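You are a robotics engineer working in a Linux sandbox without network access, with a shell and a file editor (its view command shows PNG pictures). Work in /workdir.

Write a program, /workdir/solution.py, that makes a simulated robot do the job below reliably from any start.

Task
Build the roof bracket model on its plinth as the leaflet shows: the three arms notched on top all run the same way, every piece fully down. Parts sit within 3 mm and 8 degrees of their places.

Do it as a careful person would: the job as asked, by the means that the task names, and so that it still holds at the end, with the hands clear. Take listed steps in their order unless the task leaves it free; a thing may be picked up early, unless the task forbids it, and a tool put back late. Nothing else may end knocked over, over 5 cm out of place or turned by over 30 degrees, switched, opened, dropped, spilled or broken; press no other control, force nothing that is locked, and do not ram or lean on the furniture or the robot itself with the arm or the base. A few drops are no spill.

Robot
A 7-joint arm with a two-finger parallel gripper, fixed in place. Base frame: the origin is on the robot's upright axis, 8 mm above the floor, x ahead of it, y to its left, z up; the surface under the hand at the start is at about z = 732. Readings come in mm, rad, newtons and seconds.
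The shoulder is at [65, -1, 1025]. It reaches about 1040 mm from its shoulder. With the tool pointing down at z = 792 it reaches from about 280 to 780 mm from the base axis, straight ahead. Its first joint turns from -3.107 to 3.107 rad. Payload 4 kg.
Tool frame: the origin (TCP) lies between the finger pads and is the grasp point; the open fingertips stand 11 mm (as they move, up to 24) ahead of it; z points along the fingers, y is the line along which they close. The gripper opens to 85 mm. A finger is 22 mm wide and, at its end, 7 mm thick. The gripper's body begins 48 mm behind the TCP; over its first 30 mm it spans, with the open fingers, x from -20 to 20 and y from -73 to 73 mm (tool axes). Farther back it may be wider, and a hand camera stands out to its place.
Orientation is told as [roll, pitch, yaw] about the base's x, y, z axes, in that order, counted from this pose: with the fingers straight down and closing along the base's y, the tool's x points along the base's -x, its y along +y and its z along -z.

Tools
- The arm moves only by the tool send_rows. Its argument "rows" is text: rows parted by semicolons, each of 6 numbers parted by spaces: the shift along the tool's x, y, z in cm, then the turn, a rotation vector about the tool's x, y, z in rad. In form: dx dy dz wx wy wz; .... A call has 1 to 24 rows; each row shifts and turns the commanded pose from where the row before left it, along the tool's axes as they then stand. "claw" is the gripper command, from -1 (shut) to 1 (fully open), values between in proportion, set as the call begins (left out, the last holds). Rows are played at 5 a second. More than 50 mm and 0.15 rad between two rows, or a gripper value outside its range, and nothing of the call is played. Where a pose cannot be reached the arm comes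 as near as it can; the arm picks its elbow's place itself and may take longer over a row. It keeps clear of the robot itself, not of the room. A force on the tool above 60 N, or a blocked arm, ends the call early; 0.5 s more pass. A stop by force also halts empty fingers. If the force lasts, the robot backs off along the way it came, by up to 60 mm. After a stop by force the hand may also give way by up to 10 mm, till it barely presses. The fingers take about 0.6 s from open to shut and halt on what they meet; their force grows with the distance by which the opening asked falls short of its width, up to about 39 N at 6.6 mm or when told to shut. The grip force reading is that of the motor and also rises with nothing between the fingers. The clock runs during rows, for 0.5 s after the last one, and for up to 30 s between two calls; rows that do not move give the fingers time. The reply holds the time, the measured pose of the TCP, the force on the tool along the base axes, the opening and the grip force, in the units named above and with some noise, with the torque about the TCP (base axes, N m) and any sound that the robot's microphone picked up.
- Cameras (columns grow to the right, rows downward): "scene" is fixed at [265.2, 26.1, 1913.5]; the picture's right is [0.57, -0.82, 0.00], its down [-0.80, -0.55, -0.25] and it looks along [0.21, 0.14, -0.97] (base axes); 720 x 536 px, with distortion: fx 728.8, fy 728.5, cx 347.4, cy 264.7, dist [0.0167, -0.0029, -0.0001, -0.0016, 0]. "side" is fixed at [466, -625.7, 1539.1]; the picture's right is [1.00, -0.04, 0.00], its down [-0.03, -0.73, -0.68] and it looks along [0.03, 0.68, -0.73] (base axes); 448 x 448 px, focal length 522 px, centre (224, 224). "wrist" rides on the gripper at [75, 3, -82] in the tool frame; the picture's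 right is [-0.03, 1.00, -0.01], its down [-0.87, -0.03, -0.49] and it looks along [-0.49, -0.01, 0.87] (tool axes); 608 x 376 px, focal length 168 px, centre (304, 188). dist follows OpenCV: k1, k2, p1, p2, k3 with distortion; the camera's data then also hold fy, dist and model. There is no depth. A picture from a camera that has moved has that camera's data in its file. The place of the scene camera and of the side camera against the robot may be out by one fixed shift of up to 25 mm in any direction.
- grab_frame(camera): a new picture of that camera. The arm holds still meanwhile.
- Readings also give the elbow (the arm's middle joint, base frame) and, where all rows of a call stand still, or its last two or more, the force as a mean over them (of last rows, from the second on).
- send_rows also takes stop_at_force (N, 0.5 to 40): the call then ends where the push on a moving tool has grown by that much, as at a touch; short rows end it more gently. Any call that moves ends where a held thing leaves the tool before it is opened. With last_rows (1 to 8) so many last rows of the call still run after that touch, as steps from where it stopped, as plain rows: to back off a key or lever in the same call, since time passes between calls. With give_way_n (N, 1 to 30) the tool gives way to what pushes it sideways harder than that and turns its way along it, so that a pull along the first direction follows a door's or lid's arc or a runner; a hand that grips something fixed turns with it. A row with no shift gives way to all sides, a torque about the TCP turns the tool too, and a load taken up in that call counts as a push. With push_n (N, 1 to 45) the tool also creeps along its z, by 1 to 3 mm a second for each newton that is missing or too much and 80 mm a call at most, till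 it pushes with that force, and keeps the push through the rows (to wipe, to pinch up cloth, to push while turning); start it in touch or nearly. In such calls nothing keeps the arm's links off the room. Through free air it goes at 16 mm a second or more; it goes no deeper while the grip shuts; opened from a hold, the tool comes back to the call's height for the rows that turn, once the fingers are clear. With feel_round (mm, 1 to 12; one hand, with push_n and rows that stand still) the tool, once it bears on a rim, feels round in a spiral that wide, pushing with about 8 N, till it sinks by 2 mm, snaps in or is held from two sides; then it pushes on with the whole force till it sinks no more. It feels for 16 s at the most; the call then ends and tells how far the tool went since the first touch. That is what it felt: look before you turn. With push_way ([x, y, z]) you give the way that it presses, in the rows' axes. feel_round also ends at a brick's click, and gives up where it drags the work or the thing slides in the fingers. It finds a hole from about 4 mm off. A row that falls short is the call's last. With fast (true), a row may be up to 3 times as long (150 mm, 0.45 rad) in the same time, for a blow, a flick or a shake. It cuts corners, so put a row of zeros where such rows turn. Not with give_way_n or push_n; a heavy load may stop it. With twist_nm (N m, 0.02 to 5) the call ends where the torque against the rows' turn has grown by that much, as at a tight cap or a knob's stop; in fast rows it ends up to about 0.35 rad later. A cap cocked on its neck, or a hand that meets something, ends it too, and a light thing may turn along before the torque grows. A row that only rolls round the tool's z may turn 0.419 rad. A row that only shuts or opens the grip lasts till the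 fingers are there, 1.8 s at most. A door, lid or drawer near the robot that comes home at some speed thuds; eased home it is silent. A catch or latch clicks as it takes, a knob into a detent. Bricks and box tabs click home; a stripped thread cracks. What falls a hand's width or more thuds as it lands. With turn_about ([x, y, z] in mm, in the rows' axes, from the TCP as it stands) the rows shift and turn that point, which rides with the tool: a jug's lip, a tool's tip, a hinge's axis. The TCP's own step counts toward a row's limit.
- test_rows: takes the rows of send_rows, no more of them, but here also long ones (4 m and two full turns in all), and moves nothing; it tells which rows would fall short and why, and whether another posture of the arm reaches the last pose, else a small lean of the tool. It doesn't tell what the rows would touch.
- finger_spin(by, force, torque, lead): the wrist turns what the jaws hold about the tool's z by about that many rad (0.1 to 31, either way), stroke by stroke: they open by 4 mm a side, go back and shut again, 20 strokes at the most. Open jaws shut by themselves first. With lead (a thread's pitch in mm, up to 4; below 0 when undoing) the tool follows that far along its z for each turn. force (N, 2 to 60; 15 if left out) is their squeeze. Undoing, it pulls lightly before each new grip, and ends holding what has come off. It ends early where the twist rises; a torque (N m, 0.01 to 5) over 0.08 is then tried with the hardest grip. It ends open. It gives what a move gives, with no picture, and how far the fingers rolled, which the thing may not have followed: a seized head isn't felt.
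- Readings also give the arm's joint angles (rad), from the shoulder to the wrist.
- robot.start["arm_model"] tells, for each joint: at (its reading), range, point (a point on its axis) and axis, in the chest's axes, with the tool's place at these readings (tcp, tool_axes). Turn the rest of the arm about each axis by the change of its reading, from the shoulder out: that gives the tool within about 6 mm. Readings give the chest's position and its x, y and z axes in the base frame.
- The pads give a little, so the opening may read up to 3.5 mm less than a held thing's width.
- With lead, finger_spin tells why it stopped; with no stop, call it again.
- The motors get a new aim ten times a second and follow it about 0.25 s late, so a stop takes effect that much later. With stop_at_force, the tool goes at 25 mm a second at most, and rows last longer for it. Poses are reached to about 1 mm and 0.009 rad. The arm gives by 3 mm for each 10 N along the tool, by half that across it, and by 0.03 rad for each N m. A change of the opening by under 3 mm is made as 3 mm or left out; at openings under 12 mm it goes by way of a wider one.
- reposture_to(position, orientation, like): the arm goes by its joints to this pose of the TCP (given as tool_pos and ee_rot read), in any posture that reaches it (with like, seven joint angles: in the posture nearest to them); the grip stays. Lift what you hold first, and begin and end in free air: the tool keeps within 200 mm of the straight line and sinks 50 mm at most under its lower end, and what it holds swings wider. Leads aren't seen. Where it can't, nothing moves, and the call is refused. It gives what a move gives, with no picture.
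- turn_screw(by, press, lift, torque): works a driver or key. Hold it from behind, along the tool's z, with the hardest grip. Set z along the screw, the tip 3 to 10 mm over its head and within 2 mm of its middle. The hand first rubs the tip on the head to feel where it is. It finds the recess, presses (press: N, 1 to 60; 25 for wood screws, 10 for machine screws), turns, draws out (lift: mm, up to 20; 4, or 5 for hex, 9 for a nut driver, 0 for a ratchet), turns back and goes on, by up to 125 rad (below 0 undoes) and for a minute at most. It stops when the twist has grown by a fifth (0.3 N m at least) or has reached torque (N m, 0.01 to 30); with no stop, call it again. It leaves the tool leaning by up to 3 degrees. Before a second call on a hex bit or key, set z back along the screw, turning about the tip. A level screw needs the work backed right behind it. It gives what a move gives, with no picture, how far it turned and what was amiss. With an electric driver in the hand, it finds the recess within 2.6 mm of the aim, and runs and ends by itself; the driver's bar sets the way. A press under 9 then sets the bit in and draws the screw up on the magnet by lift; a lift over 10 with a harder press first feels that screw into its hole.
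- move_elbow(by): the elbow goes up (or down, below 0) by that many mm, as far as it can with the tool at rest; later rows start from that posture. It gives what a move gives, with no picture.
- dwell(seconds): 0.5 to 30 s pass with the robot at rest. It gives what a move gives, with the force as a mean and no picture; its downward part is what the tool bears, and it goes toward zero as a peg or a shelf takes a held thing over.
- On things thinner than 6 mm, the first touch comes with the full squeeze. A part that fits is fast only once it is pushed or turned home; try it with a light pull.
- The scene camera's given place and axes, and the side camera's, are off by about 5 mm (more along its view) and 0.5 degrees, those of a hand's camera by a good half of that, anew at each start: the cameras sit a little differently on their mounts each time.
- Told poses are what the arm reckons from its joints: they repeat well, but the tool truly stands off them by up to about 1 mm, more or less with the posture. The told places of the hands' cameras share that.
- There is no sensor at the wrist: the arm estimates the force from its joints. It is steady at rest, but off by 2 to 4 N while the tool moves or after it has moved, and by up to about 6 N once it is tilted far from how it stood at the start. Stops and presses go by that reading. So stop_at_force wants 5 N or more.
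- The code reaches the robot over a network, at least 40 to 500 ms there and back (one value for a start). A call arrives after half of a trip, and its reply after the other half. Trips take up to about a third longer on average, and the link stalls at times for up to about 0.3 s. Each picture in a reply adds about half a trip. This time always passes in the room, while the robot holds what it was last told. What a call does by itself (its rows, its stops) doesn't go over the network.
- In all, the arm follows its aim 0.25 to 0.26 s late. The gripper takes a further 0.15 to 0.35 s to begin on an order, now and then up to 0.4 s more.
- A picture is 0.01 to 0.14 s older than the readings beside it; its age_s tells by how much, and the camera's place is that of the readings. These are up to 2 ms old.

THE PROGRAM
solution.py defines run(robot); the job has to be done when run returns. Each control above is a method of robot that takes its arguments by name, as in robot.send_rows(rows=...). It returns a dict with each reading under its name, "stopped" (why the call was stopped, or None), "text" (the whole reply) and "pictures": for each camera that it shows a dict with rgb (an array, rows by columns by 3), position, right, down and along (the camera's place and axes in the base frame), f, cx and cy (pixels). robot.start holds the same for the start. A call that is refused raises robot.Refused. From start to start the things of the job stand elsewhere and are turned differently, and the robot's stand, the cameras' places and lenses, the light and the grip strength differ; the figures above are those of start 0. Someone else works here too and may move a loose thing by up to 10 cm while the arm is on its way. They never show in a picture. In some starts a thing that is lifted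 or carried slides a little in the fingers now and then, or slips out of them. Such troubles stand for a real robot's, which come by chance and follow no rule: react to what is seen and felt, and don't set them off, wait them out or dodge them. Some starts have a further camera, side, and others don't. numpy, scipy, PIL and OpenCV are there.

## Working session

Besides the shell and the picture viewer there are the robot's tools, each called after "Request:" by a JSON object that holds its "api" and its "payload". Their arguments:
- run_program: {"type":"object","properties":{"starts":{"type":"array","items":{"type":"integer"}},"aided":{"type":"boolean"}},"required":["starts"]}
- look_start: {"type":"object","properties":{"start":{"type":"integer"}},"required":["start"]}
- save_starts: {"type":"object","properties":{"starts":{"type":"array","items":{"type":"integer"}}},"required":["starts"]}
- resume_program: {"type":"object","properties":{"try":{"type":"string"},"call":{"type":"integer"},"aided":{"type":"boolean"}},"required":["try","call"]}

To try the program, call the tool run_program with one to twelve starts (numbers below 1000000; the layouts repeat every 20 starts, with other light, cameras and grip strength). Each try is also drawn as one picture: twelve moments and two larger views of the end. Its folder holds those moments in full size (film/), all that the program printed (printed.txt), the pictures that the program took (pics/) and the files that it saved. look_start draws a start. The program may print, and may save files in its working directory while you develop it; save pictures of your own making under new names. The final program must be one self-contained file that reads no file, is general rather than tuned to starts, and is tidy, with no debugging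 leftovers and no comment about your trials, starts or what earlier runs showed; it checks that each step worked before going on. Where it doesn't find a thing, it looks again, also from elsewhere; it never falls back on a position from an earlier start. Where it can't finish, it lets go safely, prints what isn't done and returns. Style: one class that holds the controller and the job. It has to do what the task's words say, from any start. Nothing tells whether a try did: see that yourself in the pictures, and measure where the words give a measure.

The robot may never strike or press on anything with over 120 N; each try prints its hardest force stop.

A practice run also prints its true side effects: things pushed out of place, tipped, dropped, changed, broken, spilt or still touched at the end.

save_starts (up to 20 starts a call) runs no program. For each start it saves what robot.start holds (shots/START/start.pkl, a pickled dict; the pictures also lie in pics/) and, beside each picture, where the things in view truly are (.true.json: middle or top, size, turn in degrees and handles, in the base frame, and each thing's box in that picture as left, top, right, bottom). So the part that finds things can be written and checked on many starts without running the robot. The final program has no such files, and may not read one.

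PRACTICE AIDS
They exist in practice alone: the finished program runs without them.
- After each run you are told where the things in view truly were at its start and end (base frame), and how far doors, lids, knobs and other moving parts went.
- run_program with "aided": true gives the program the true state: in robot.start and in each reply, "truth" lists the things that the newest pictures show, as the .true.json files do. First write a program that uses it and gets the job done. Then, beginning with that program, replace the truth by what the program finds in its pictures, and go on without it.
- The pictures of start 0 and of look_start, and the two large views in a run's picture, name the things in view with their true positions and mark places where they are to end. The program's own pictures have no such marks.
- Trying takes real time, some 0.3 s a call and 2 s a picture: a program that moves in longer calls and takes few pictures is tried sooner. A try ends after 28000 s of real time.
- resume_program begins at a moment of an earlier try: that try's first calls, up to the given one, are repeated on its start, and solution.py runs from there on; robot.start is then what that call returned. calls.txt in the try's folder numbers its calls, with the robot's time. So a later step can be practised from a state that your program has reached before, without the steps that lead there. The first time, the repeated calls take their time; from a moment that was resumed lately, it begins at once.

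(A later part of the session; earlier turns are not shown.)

Request:
{"api": "run_program", "payload": {"starts": [220,221,222,223,224,225,226,227,228,229]}}

```text
start 220: the program ran to its end; ended at 980 s after 582 calls; force stops 0; side effects: none; picture: runs/033_start220/film.png
truly, at the start (base frame, mm): stone plinth middle [481.0, 167.0, 752.0], turned -66.0 degrees; model column middle [288.0, 152.0, 763.0], turned -90.0 degrees; large cap block middle [696.0, -135.0, 748.0], turned -39.0 degrees; lower short arm middle [378.0, 287.0, 749.0], turned -83.0 degrees; upper short arm middle [523.0, -52.0, 749.0], turned 49.0 degrees; small bearing block middle [185.0, 462.0, 743.0], turned 165.0 degrees; small bearing block middle [285.0, 470.0, 743.0], turned -44.0 degrees; small bearing block middle [415.0, 394.0, 743.0], turned 163.0 degrees; small bearing block middle [482.0, 454.0, 743.0], turned -100.0 degrees; lower long arm middle [253.0, 339.0, 749.0], turned -127.0 degrees; upper long arm middle [774.0, 67.0, 749.0], turned -140.0 degrees; small bearing block middle [881.0, 134.0, 743.0], turned 130.0 degrees; small bearing block middle [547.0, 65.0, 743.0], turned -18.0 degrees; small bearing block middle [674.0, 59.0, 743.0], turned -89.0 degrees; small bearing block middle [763.0, -68.0, 743.0], turned -86.0 degrees; lower roof beam middle [507.0, 673.0, 746.0], turned 113.0 degrees
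truly, at the end (base frame, mm): stone plinth middle [481.0, 167.0, 752.0], turned -66.0 degrees; model column middle [481.0, 166.0, 794.0], turned -66.0 degrees; large cap block middle [482.0, 166.0, 830.0], turned 24.0 degrees; lower short arm middle [482.0, 166.0, 851.0], turned -156.0 degrees; upper short arm middle [482.0, 166.0, 851.0], turned -66.0 degrees; small bearing block middle [450.0, 236.0, 910.0], turned -66.0 degrees; small bearing block middle [551.0, 198.0, 910.0], turned -156.0 degrees; small bearing block middle [500.0, 125.0, 871.0], turned 114.0 degrees; small bearing block middle [463.0, 208.0, 871.0], turned -66.0 degrees; lower long arm middle [482.0, 166.0, 890.0], turned -156.0 degrees; upper long arm middle [481.0, 166.0, 890.0], turned 114.0 degrees; small bearing block middle [512.0, 97.0, 910.0], turned -66.0 degrees; small bearing block middle [524.0, 185.0, 871.0], turned 24.0 degrees; small bearing block middle [441.0, 148.0, 871.0], turned -156.0 degrees; small bearing block middle [412.0, 135.0, 910.0], turned 24.0 degrees; lower roof beam middle [481.0, 167.0, 925.0], turned 24.0 degrees
Setback: the block can't be lined up as it is held.
The model is built.

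start 221: the program ran to its end; ended at 1019 s after 559 calls; force stops 0; side effects: none; picture: runs/033_start221/film.png
truly, at the start (base frame, mm): stone plinth middle [579.0, -137.0, 768.0], turned 104.0 degrees; model column middle [448.0, -195.0, 780.0], turned 158.0 degrees; large cap block middle [326.0, 244.0, 763.0], turned 68.0 degrees; lower short arm middle [489.0, 249.0, 765.0], turned -49.0 degrees; upper short arm middle [625.0, 83.0, 765.0], turned -125.0 degrees; small bearing block middle [443.0, -65.0, 758.0], turned -140.0 degrees; small bearing block middle [333.0, -280.0, 758.0], turned -118.0 degrees; small bearing block middle [470.0, 136.0, 758.0], turned 39.0 degrees; small bearing block middle [610.0, 208.0, 758.0], turned -12.0 degrees; lower long arm middle [387.0, -558.0, 765.0], turned 112.0 degrees; upper long arm middle [602.0, -258.0, 765.0], turned -180.0 degrees; small bearing block middle [599.0, -344.0, 758.0], turned 52.0 degrees; small bearing block middle [469.0, -347.0, 758.0], turned 155.0 degrees; small bearing block middle [573.0, -530.0, 758.0], turned -8.0 degrees; small bearing block middle [637.0, -386.0, 758.0], turned -5.0 degrees; lower roof beam middle [494.0, 400.0, 761.0], turned -165.0 degrees
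truly, at the end (base frame, mm): stone plinth middle [579.0, -137.0, 768.0], turned 104.0 degrees; model column middle [578.0, -137.0, 813.0], turned -167.0 degrees; large cap block middle [579.0, -137.0, 852.0], turned 14.0 degrees; lower short arm middle [579.0, -136.0, 874.0], turned 14.0 degrees; upper short arm middle [579.0, -136.0, 874.0], turned 104.0 degrees; small bearing block middle [626.0, -125.0, 896.0], turned -166.0 degrees; small bearing block middle [658.0, -117.0, 938.0], turned 15.0 degrees; small bearing block middle [499.0, -157.0, 938.0], turned 14.0 degrees; small bearing block middle [598.0, -216.0, 938.0], turned -76.0 degrees; lower long arm middle [578.0, -137.0, 916.0], turned -166.0 degrees; upper long arm middle [578.0, -137.0, 916.0], turned -76.0 degrees; small bearing block middle [590.0, -183.0, 896.0], turned -76.0 degrees; small bearing block middle [532.0, -149.0, 896.0], turned -166.0 degrees; small bearing block middle [558.0, -58.0, 938.0], turned -75.0 degrees; small bearing block middle [566.0, -89.0, 896.0], turned -76.0 degrees; lower roof beam middle [578.0, -137.0, 954.0], turned -165.0 degrees
The model is built.

start 222: the program ran to its end; ended at 784 s after 506 calls; force stops 0; side effects: none; picture: runs/033_start222/film.png
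truly, at the start (base frame, mm): stone plinth middle [474.0, 36.0, 757.0], turned 118.0 degrees; model column middle [373.0, 340.0, 769.0], turned -98.0 degrees; large cap block middle [706.0, 97.0, 752.0], turned -49.0 degrees; lower short arm middle [620.0, 273.0, 753.0], turned -165.0 degrees; upper short arm middle [530.0, -448.0, 753.0], turned 95.0 degrees; small bearing block middle [286.0, 353.0, 747.0], turned -104.0 degrees; small bearing block middle [328.0, 255.0, 747.0], turned -177.0 degrees; small bearing block middle [514.0, 459.0, 747.0], turned 32.0 degrees; small bearing block middle [637.0, 426.0, 747.0], turned 167.0 degrees; lower long arm middle [453.0, 530.0, 753.0], turned -169.0 degrees; upper long arm middle [491.0, 299.0, 753.0], turned 15.0 degrees; small bearing block middle [706.0, -385.0, 747.0], turned 146.0 degrees; small bearing block middle [485.0, -120.0, 747.0], turned -115.0 degrees; small bearing block middle [701.0, -23.0, 747.0], turned 150.0 degrees; small bearing block middle [754.0, -432.0, 747.0], turned 153.0 degrees; lower roof beam middle [598.0, -362.0, 750.0], turned -96.0 degrees
truly, at the end (base frame, mm): stone plinth middle [474.0, 36.0, 757.0], turned 118.0 degrees; model column middle [474.0, 35.0, 802.0], turned -153.0 degrees; large cap block middle [474.0, 35.0, 842.0], turned -62.0 degrees; lower short arm middle [474.0, 35.0, 865.0], turned -152.0 degrees; upper short arm middle [474.0, 35.0, 865.0], turned 118.0 degrees; small bearing block middle [451.0, 79.0, 887.0], turned 117.0 degrees; small bearing block middle [497.0, -9.0, 887.0], turned 118.0 degrees; small bearing block middle [400.0, -4.0, 930.0], turned 28.0 degrees; small bearing block middle [547.0, 74.0, 930.0], turned -152.0 degrees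; lower long arm middle [474.0, 35.0, 907.0], turned -152.0 degrees; upper long arm middle [474.0, 35.0, 907.0], turned -62.0 degrees; small bearing block middle [512.0, -39.0, 930.0], turned 118.0 degrees; small bearing block middle [518.0, 58.0, 887.0], turned 28.0 degrees; small bearing block middle [430.0, 12.0, 887.0], turned -152.0 degrees; small bearing block middle [435.0, 108.0, 930.0], turned 118.0 degrees; lower roof beam middle [474.0, 35.0, 946.0], turned 28.0 degrees
The model is built.

start 223: the program ran to its end; ended at 1030 s after 658 calls; force stops 0; side effects: none; picture: runs/033_start223/film.png
truly, at the start (base frame, mm): stone plinth middle [541.0, 26.0, 772.0], turned -165.0 degrees; model column middle [526.0, 170.0, 784.0], turned 37.0 degrees; large cap block middle [691.0, 15.0, 766.0], turned -131.0 degrees; lower short arm middle [681.0, 197.0, 768.0], turned -85.0 degrees; upper short arm middle [661.0, -133.0, 768.0], turned 168.0 degrees; small bearing block middle [344.0, 329.0, 761.0], turned -125.0 degrees; small bearing block middle [325.0, 463.0, 761.0], turned 1.0 degrees; small bearing block middle [586.0, 198.0, 761.0], turned 36.0 degrees; small bearing block middle [421.0, 231.0, 761.0], turned -39.0 degrees; lower long arm middle [545.0, 376.0, 768.0], turned -97.0 degrees; upper long arm middle [637.0, -414.0, 768.0], turned -59.0 degrees; small bearing block middle [581.0, -167.0, 761.0], turned -114.0 degrees; small bearing block middle [662.0, -238.0, 761.0], turned -98.0 degrees; small bearing block middle [540.0, -238.0, 761.0], turned 153.0 degrees; small bearing block middle [400.0, -239.0, 761.0], turned -11.0 degrees; lower roof beam middle [367.0, 0.0, 764.0], turned 101.0 degrees
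truly, at the end (base frame, mm): stone plinth middle [541.0, 26.0, 772.0], turned -165.0 degrees; model column middle [542.0, 25.0, 819.0], turned 14.0 degrees; large cap block middle [542.0, 25.0, 860.0], turned -76.0 degrees; lower short arm middle [543.0, 25.0, 883.0], turned -165.0 degrees; upper short arm middle [543.0, 25.0, 883.0], turned 105.0 degrees; small bearing block middle [564.0, -59.0, 950.0], turned 105.0 degrees; small bearing block middle [520.0, 107.0, 950.0], turned -75.0 degrees; small bearing block middle [593.0, 38.0, 906.0], turned 15.0 degrees; small bearing block middle [555.0, -25.0, 906.0], turned -75.0 degrees; lower long arm middle [542.0, 24.0, 927.0], turned -165.0 degrees; upper long arm middle [542.0, 24.0, 927.0], turned -75.0 degrees; small bearing block middle [493.0, 12.0, 906.0], turned -165.0 degrees; small bearing block middle [529.0, 75.0, 906.0], turned -75.0 degrees; small bearing block middle [459.0, 3.0, 950.0], turned 15.0 degrees; small bearing block middle [625.0, 46.0, 950.0], turned 15.0 degrees; lower roof beam middle [542.0, 25.0, 967.0], turned -165.0 degrees
Setback: the column slipped out of the fingers.
Setback: the block slipped out of the fingers.
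Setback: the upper long does not go down.
The model is built.

start 224: the program ran to its end; ended at 837 s after 525 calls; force stops 0; side effects: none; picture: runs/033_start224/film.png
truly, at the start (base frame, mm): stone plinth middle [419.0, 259.0, 758.0], turned -61.0 degrees; model column middle [200.0, 459.0, 769.0], turned 125.0 degrees; large cap block middle [191.0, 625.0, 754.0], turned 98.0 degrees; lower short arm middle [263.0, 301.0, 755.0], turned 37.0 degrees; upper short arm middle [311.0, 139.0, 755.0], turned 94.0 degrees; small bearing block middle [89.0, 413.0, 749.0], turned 126.0 degrees; small bearing block middle [356.0, 540.0, 749.0], turned -61.0 degrees; small bearing block middle [150.0, 325.0, 749.0], turned -86.0 degrees; small bearing block middle [460.0, 2.0, 749.0], turned 127.0 degrees; lower long arm middle [504.0, 102.0, 755.0], turned 151.0 degrees; upper long arm middle [630.0, -300.0, 755.0], turned -59.0 degrees; small bearing block middle [628.0, 173.0, 749.0], turned 121.0 degrees; small bearing block middle [652.0, 34.0, 749.0], turned 116.0 degrees; small bearing block middle [566.0, 194.0, 749.0], turned 174.0 degrees; small bearing block middle [704.0, -42.0, 749.0], turned -66.0 degrees; lower roof beam middle [317.0, 456.0, 752.0], turned -56.0 degrees
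truly, at the end (base frame, mm): stone plinth middle [419.0, 259.0, 758.0], turned -61.0 degrees; model column middle [419.0, 258.0, 800.0], turned 119.0 degrees; large cap block middle [419.0, 259.0, 836.0], turned 29.0 degrees; lower short arm middle [419.0, 259.0, 856.0], turned 29.0 degrees; upper short arm middle [419.0, 259.0, 856.0], turned 119.0 degrees; small bearing block middle [383.0, 325.0, 916.0], turned 119.0 degrees; small bearing block middle [442.0, 220.0, 877.0], turned -61.0 degrees; small bearing block middle [398.0, 299.0, 877.0], turned -61.0 degrees; small bearing block middle [486.0, 296.0, 916.0], turned -151.0 degrees; lower long arm middle [420.0, 259.0, 895.0], turned -151.0 degrees; upper long arm middle [420.0, 259.0, 895.0], turned 119.0 degrees; small bearing block middle [379.0, 237.0, 877.0], turned -151.0 degrees; small bearing block middle [353.0, 223.0, 916.0], turned -151.0 degrees; small bearing block middle [459.0, 281.0, 877.0], turned -151.0 degrees; small bearing block middle [456.0, 193.0, 916.0], turned -61.0 degrees; lower roof beam middle [420.0, 259.0, 931.0], turned -151.0 degrees
The model is built.

start 225: the program ran to its end; ended at 984 s after 623 calls; force stops 0; side effects: none; picture: runs/033_start225/film.png
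truly, at the start (base frame, mm): stone plinth middle [325.0, 445.0, 763.0], turned -40.0 degrees; model column middle [171.0, 544.0, 774.0], turned 149.0 degrees; large cap block middle [232.0, 617.0, 758.0], turned -90.0 degrees; lower short arm middle [107.0, 577.0, 759.0], turned 86.0 degrees; upper short arm middle [364.0, 332.0, 759.0], turned 49.0 degrees; small bearing block middle [683.0, 387.0, 753.0], turned -41.0 degrees; small bearing block middle [115.0, 367.0, 753.0], turned 81.0 degrees; small bearing block middle [534.0, 297.0, 753.0], turned 50.0 degrees; small bearing block middle [20.0, 645.0, 753.0], turned -135.0 degrees; lower long arm middle [421.0, 531.0, 759.0], turned -54.0 degrees; upper long arm middle [-80.0, 532.0, 759.0], turned -58.0 degrees; small bearing block middle [124.0, 797.0, 753.0], turned -36.0 degrees; small bearing block middle [326.0, 191.0, 753.0], turned 19.0 degrees; small bearing block middle [646.0, 181.0, 753.0], turned 17.0 degrees; small bearing block middle [424.0, 309.0, 753.0], turned -141.0 degrees; lower roof beam middle [216.0, 692.0, 756.0], turned -24.0 degrees
truly, at the end (base frame, mm): stone plinth middle [325.0, 445.0, 763.0], turned -40.0 degrees; model column middle [325.0, 445.0, 806.0], turned 140.0 degrees; large cap block middle [324.0, 445.0, 844.0], turned -130.0 degrees; lower short arm middle [324.0, 444.0, 866.0], turned 51.0 degrees; upper short arm middle [325.0, 444.0, 866.0], turned 140.0 degrees; small bearing block middle [374.0, 505.0, 928.0], turned 50.0 degrees; small bearing block middle [294.0, 407.0, 887.0], turned 50.0 degrees; small bearing block middle [361.0, 414.0, 887.0], turned 140.0 degrees; small bearing block middle [273.0, 382.0, 928.0], turned -129.0 degrees;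 lower long arm middle [323.0, 444.0, 907.0], turned 51.0 degrees; upper long arm middle [324.0, 444.0, 907.0], turned -39.0 degrees; small bearing block middle [263.0, 495.0, 928.0], turned -39.0 degrees; small bearing block middle [288.0, 474.0, 887.0], turned 141.0 degrees; small bearing block middle [385.0, 394.0, 928.0], turned 141.0 degrees; small bearing block middle [354.0, 481.0, 887.0], turned -130.0 degrees; lower roof beam middle [325.0, 444.0, 944.0], turned -130.0 degrees
Setback: the block slipped out of the fingers.
The model is built.

start 226: the program ran to its end; ended at 838 s after 557 calls; force stops 0; side effects: none; picture: runs/033_start226/film.png
truly, at the start (base frame, mm): stone plinth middle [420.0, 359.0, 771.0], turned 27.0 degrees; model column middle [450.0, 251.0, 782.0], turned -19.0 degrees; large cap block middle [841.0, -8.0, 766.0], turned -131.0 degrees; lower short arm middle [373.0, 168.0, 767.0], turned 12.0 degrees; upper short arm middle [335.0, 496.0, 767.0], turned -5.0 degrees; small bearing block middle [341.0, 647.0, 760.0], turned -17.0 degrees; small bearing block middle [223.0, 302.0, 760.0], turned 59.0 degrees; small bearing block middle [533.0, 461.0, 760.0], turned 166.0 degrees; small bearing block middle [220.0, 653.0, 760.0], turned -166.0 degrees; lower long arm middle [564.0, 189.0, 767.0], turned -146.0 degrees; upper long arm middle [717.0, 158.0, 767.0], turned -145.0 degrees; small bearing block middle [457.0, 44.0, 760.0], turned 156.0 degrees; small bearing block middle [821.0, -85.0, 760.0], turned 69.0 degrees; small bearing block middle [708.0, 246.0, 760.0], turned -69.0 degrees; small bearing block middle [557.0, 357.0, 760.0], turned -123.0 degrees; lower roof beam middle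 [104.0, 474.0, 764.0], turned 146.0 degrees
truly, at the end (base frame, mm): stone plinth middle [420.0, 359.0, 771.0], turned 27.0 degrees; model column middle [420.0, 359.0, 815.0], turned -63.0 degrees; large cap block middle [420.0, 359.0, 855.0], turned -62.0 degrees; lower short arm middle [420.0, 359.0, 877.0], turned 28.0 degrees; upper short arm middle [420.0, 359.0, 877.0], turned 118.0 degrees; small bearing block middle [442.0, 315.0, 899.0], turned 118.0 degrees; small bearing block middle [397.0, 402.0, 899.0], turned 118.0 degrees; small bearing block middle [377.0, 337.0, 899.0], turned 28.0 degrees; small bearing block middle [382.0, 431.0, 940.0], turned -62.0 degrees; lower long arm middle [419.0, 358.0, 918.0], turned -152.0 degrees; upper long arm middle [419.0, 359.0, 918.0], turned -62.0 degrees; small bearing block middle [346.0, 321.0, 940.0], turned -153.0 degrees; small bearing block middle [457.0, 287.0, 940.0], turned 118.0 degrees; small bearing block middle [492.0, 396.0, 940.0], turned -153.0 degrees; small bearing block middle [463.0, 382.0, 899.0], turned -152.0 degrees; lower roof beam middle [419.0, 358.0, 957.0], turned 27.0 degrees
The model is built.

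start 227: the program ran to its end; ended at 804 s after 522 calls; force stops 0; side effects: none; picture: runs/033_start227/film.png
truly, at the start (base frame, mm): stone plinth middle [591.0, 250.0, 763.0], turned -45.0 degrees; model column middle [303.0, 164.0, 775.0], turned -143.0 degrees; large cap block middle [803.0, -42.0, 758.0], turned -82.0 degrees; lower short arm middle [704.0, 83.0, 759.0], turned -50.0 degrees; upper short arm middle [271.0, 606.0, 759.0], turned -19.0 degrees; small bearing block middle [461.0, 211.0, 753.0], turned 158.0 degrees; small bearing block middle [433.0, 367.0, 753.0], turned 40.0 degrees; small bearing block middle [190.0, 313.0, 753.0], turned -19.0 degrees; small bearing block middle [635.0, 514.0, 753.0], turned 106.0 degrees; lower long arm middle [631.0, -33.0, 759.0], turned -179.0 degrees; upper long arm middle [542.0, 93.0, 759.0], turned -6.0 degrees; small bearing block middle [566.0, -221.0, 753.0], turned -37.0 degrees; small bearing block middle [518.0, 386.0, 753.0], turned 99.0 degrees; small bearing block middle [750.0, -229.0, 753.0], turned -142.0 degrees; small bearing block middle [747.0, 119.0, 753.0], turned 30.0 degrees; lower roof beam middle [308.0, 310.0, 756.0], turned 111.0 degrees
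truly, at the end (base frame, mm): stone plinth middle [591.0, 250.0, 763.0], turned -45.0 degrees; model column middle [591.0, 250.0, 809.0], turned -135.0 degrees; large cap block middle [591.0, 249.0, 850.0], turned -45.0 degrees; lower short arm middle [591.0, 250.0, 873.0], turned 45.0 degrees; upper short arm middle [591.0, 250.0, 873.0], turned -45.0 degrees; small bearing block middle [627.0, 286.0, 896.0], turned 45.0 degrees; small bearing block middle [627.0, 214.0, 896.0], turned -45.0 degrees; small bearing block middle [650.0, 190.0, 939.0], turned -45.0 degrees; small bearing block middle [531.0, 190.0, 939.0], turned 45.0 degrees; lower long arm middle [591.0, 250.0, 916.0], turned -135.0 degrees; upper long arm middle [591.0, 250.0, 916.0], turned -45.0 degrees; small bearing block middle [531.0, 309.0, 939.0], turned -45.0 degrees; small bearing block middle [555.0, 214.0, 896.0], turned 45.0 degrees; small bearing block middle [651.0, 309.0, 939.0], turned -135.0 degrees; small bearing block middle [555.0, 286.0, 896.0], turned -45.0 degrees; lower roof beam middle [591.0, 249.0, 956.0], turned 45.0 degrees
The model is built.

start 228: the program ran to its end; ended at 869 s after 526 calls; force stops 0; side effects: none; picture: runs/033_start228/film.png
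truly, at the start (base frame, mm): stone plinth middle [382.0, 365.0, 760.0], turned -68.0 degrees; model column middle [315.0, 188.0, 771.0], turned -177.0 degrees; large cap block middle [385.0, 213.0, 756.0], turned 26.0 degrees; lower short arm middle [508.0, 461.0, 757.0], turned -78.0 degrees; upper short arm middle [634.0, 78.0, 757.0], turned 139.0 degrees; small bearing block middle [172.0, 502.0, 751.0], turned 165.0 degrees; small bearing block middle [476.0, 575.0, 751.0], turned 105.0 degrees; small bearing block middle [99.0, 645.0, 751.0], turned 165.0 degrees; small bearing block middle [356.0, 600.0, 751.0], turned 118.0 degrees; lower long arm middle [417.0, 36.0, 757.0], turned -46.0 degrees; upper long arm middle [137.0, 722.0, 757.0], turned -79.0 degrees; small bearing block middle [518.0, -4.0, 751.0], turned -82.0 degrees; small bearing block middle [612.0, 325.0, 751.0], turned -168.0 degrees; small bearing block middle [517.0, 242.0, 751.0], turned -44.0 degrees; small bearing block middle [467.0, 279.0, 751.0], turned -95.0 degrees; lower roof beam middle [800.0, 163.0, 754.0], turned 91.0 degrees
truly, at the end (base frame, mm): stone plinth middle [382.0, 365.0, 760.0], turned -68.0 degrees; model column middle [382.0, 366.0, 801.0], turned -158.0 degrees; large cap block middle [382.0, 365.0, 837.0], turned 22.0 degrees; lower short arm middle [382.0, 365.0, 858.0], turned -158.0 degrees; upper short arm middle [382.0, 365.0, 858.0], turned -68.0 degrees; small bearing block middle [313.0, 337.0, 916.0], turned 22.0 degrees; small bearing block middle [365.0, 407.0, 878.0], turned 112.0 degrees; small bearing block middle [411.0, 295.0, 916.0], turned 112.0 degrees; small bearing block middle [452.0, 394.0, 916.0], turned 22.0 degrees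; lower long arm middle [383.0, 365.0, 896.0], turned 22.0 degrees; upper long arm middle [383.0, 365.0, 896.0], turned -67.0 degrees; small bearing block middle [354.0, 435.0, 916.0], turned 112.0 degrees; small bearing block middle [400.0, 323.0, 878.0], turned -68.0 degrees; small bearing block middle [340.0, 348.0, 878.0], turned 22.0 degrees; small bearing block middle [424.0, 382.0, 878.0], turned 22.0 degrees; lower roof beam middle [383.0, 365.0, 931.0], turned 22.0 degrees
The model is built.

start 229: the program ran to its end; ended at 934 s after 557 calls; force stops 0; side effects: none; picture: runs/033_start229/film.png
truly, at the start (base frame, mm): stone plinth middle [429.0, -96.0, 754.0], turned 152.0 degrees; model column middle [568.0, 12.0, 765.0], turned -116.0 degrees; large cap block middle [364.0, -540.0, 749.0], turned 55.0 degrees; lower short arm middle [644.0, -30.0, 750.0], turned 63.0 degrees; upper short arm middle [506.0, 105.0, 750.0], turned 3.0 degrees; small bearing block middle [406.0, 237.0, 744.0], turned 179.0 degrees; small bearing block middle [324.0, 70.0, 744.0], turned -29.0 degrees; small bearing block middle [474.0, 397.0, 744.0], turned 0.0 degrees; small bearing block middle [394.0, 421.0, 744.0], turned 143.0 degrees; lower long arm middle [543.0, 498.0, 750.0], turned -90.0 degrees; upper long arm middle [497.0, -259.0, 750.0], turned -11.0 degrees; small bearing block middle [388.0, -313.0, 744.0], turned -153.0 degrees; small bearing block middle [328.0, -258.0, 744.0], turned 127.0 degrees; small bearing block middle [556.0, -71.0, 744.0], turned 5.0 degrees; small bearing block middle [580.0, -155.0, 744.0], turned 21.0 degrees; lower roof beam middle [677.0, 438.0, 747.0], turned -44.0 degrees
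truly, at the end (base frame, mm): stone plinth middle [429.0, -96.0, 754.0], turned 152.0 degrees; model column middle [430.0, -95.0, 796.0], turned -120.0 degrees; large cap block middle [430.0, -95.0, 834.0], turned 62.0 degrees; lower short arm middle [430.0, -95.0, 855.0], turned 62.0 degrees; upper short arm middle [430.0, -95.0, 855.0], turned -28.0 degrees; small bearing block middle [361.0, -59.0, 917.0], turned 152.0 degrees; small bearing block middle [409.0, -137.0, 877.0], turned 62.0 degrees; small bearing block middle [467.0, -26.0, 917.0], turned 62.0 degrees; small bearing block middle [394.0, -164.0, 917.0], turned -118.0 degrees; lower long arm middle [431.0, -95.0, 896.0], turned -118.0 degrees; upper long arm middle [431.0, -95.0, 896.0], turned -28.0 degrees; small bearing block middle [500.0, -132.0, 917.0], turned 152.0 degrees; small bearing block middle [452.0, -54.0, 877.0], turned -118.0 degrees; small bearing block middle [472.0, -117.0, 876.0], turned -28.0 degrees; small bearing block middle [388.0, -74.0, 877.0], turned -28.0 degrees; lower roof beam middle [430.0, -95.0, 932.0], turned 62.0 degrees
Setback: the upper long is not where it was.
The model is built.
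```

```bash
cd /workdir && ls runs/033_start220/film && cat > ends.py <<'EOF'
import sys,glob,cv2,numpy as np
ims=[]
for d in sorted(glob.glob(f'runs/{sys.argv[1]}*')):
    f=sorted(glob.glob(d+'/pics/*wrist.png'),key=lambda x:int(x.split('/')[-1].split('_')[0]))[-1]
    im=cv2.imread(f)[0:330,124:484];cv2.putText(im,d.split('start')[1],(5,20),0,.7,(0,255,255),2);ims.append(im)
while len(ims)%5: ims.append(0*ims[0])
cv2.imwrite('v/a.png',np.vstack([np.hstack(ims[i:i+5]) for i in range(0,len(ims),5)]))
EOF
python3 ends.py 033; cat > meas.py <<'EOF'
import numpy as np,sys
def check(n,p,mid,blocks):
    p=np.array(p,float);B=np.array(blocks,float).reshape(-1,2);M=np.array(mid,float).reshape(-1,2)
    r=np.linalg.norm(B-B.mean(0),axis=1);s=r.sum()/(4*128)
    E=list(np.linalg.norm(M-p[:2],axis=1))
    for b,q in zip(B,r):
        R=s*(80 if q>64*s else 48);a=np.radians(p[2]+90*np.arange(4))
        E.append(np.linalg.norm(p[:2]+R*np.c_[np.cos(a),np.sin(a)]-b,axis=1).min())
    print(n,'largest level error %.1f mm'%max(E))
for l in sys.stdin:
    n,a,b,c=l.split('|');check(n,*[[float(x) for x in t.split()] for t in (a,b,c)])
EOF
python3 meas.py <<'EOF'
220|481 167 -66|481 166 482 166 481 167|450 236 551 198 500 125 463 208 512 97 524 185 441 148 412 135
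221|579 -137 104|578 -137 579 -136|626 -125 658 -117 499 -157 598 -216 590 -183 532 -149 558 -58 566 -89
222|474 36 118|474 35|451 79 497 -9 400 -4 547 74 512 -39 518 58 430 12 435 108
223|541 26 -165|542 25 543 25 542 24|564 -59 520 107 593 38 555 -25 493 12 529 75 459 3 625 46
224|419 259 -61|419 258 420 259|383 325 442 220 398 299 486 296 379 237 353 223 459 281 456 193
225|325 445 -40|324 445 324 444 323 444|374 505 294 407 361 414 273 382 263 495 288 474 385 394 354 481
226|420 359 27|419 358|442 315 397 402 377 337 382 431 346 321 457 287 492 396 463 382
227|591 250 -45|591 249|627 286 627 214 650 190 531 190 531 309 555 214 651 309 555 286
228|382 365 -68|382 366 383 365|313 337 365 407 411 295 452 394 354 435 400 323 340 348 424 382
229|429 -96 152|430 -95 431 -95|361 -59 409 -137 467 -26 394 -164 500 -132 452 -54 472 -117 388 -74
EOF
```

```text
00_0s.png
01_37s.png
02_83s.png
03_122s.png
04_172s.png
05_242s.png
06_304s.png
07_424s.png
08_588s.png
09_726s.png
10_850s.png
11_980s.png
220 largest level error 1.7 mm
221 largest level error 1.6 mm
222 largest level error 2.0 mm
223 largest level error 2.6 mm
224 largest level error 1.2 mm
225 largest level error 2.5 mm
226 largest level error 1.7 mm
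227 largest level error 1.0 mm
228 largest level error 1.0 mm
229 largest level error 2.2 mm
```

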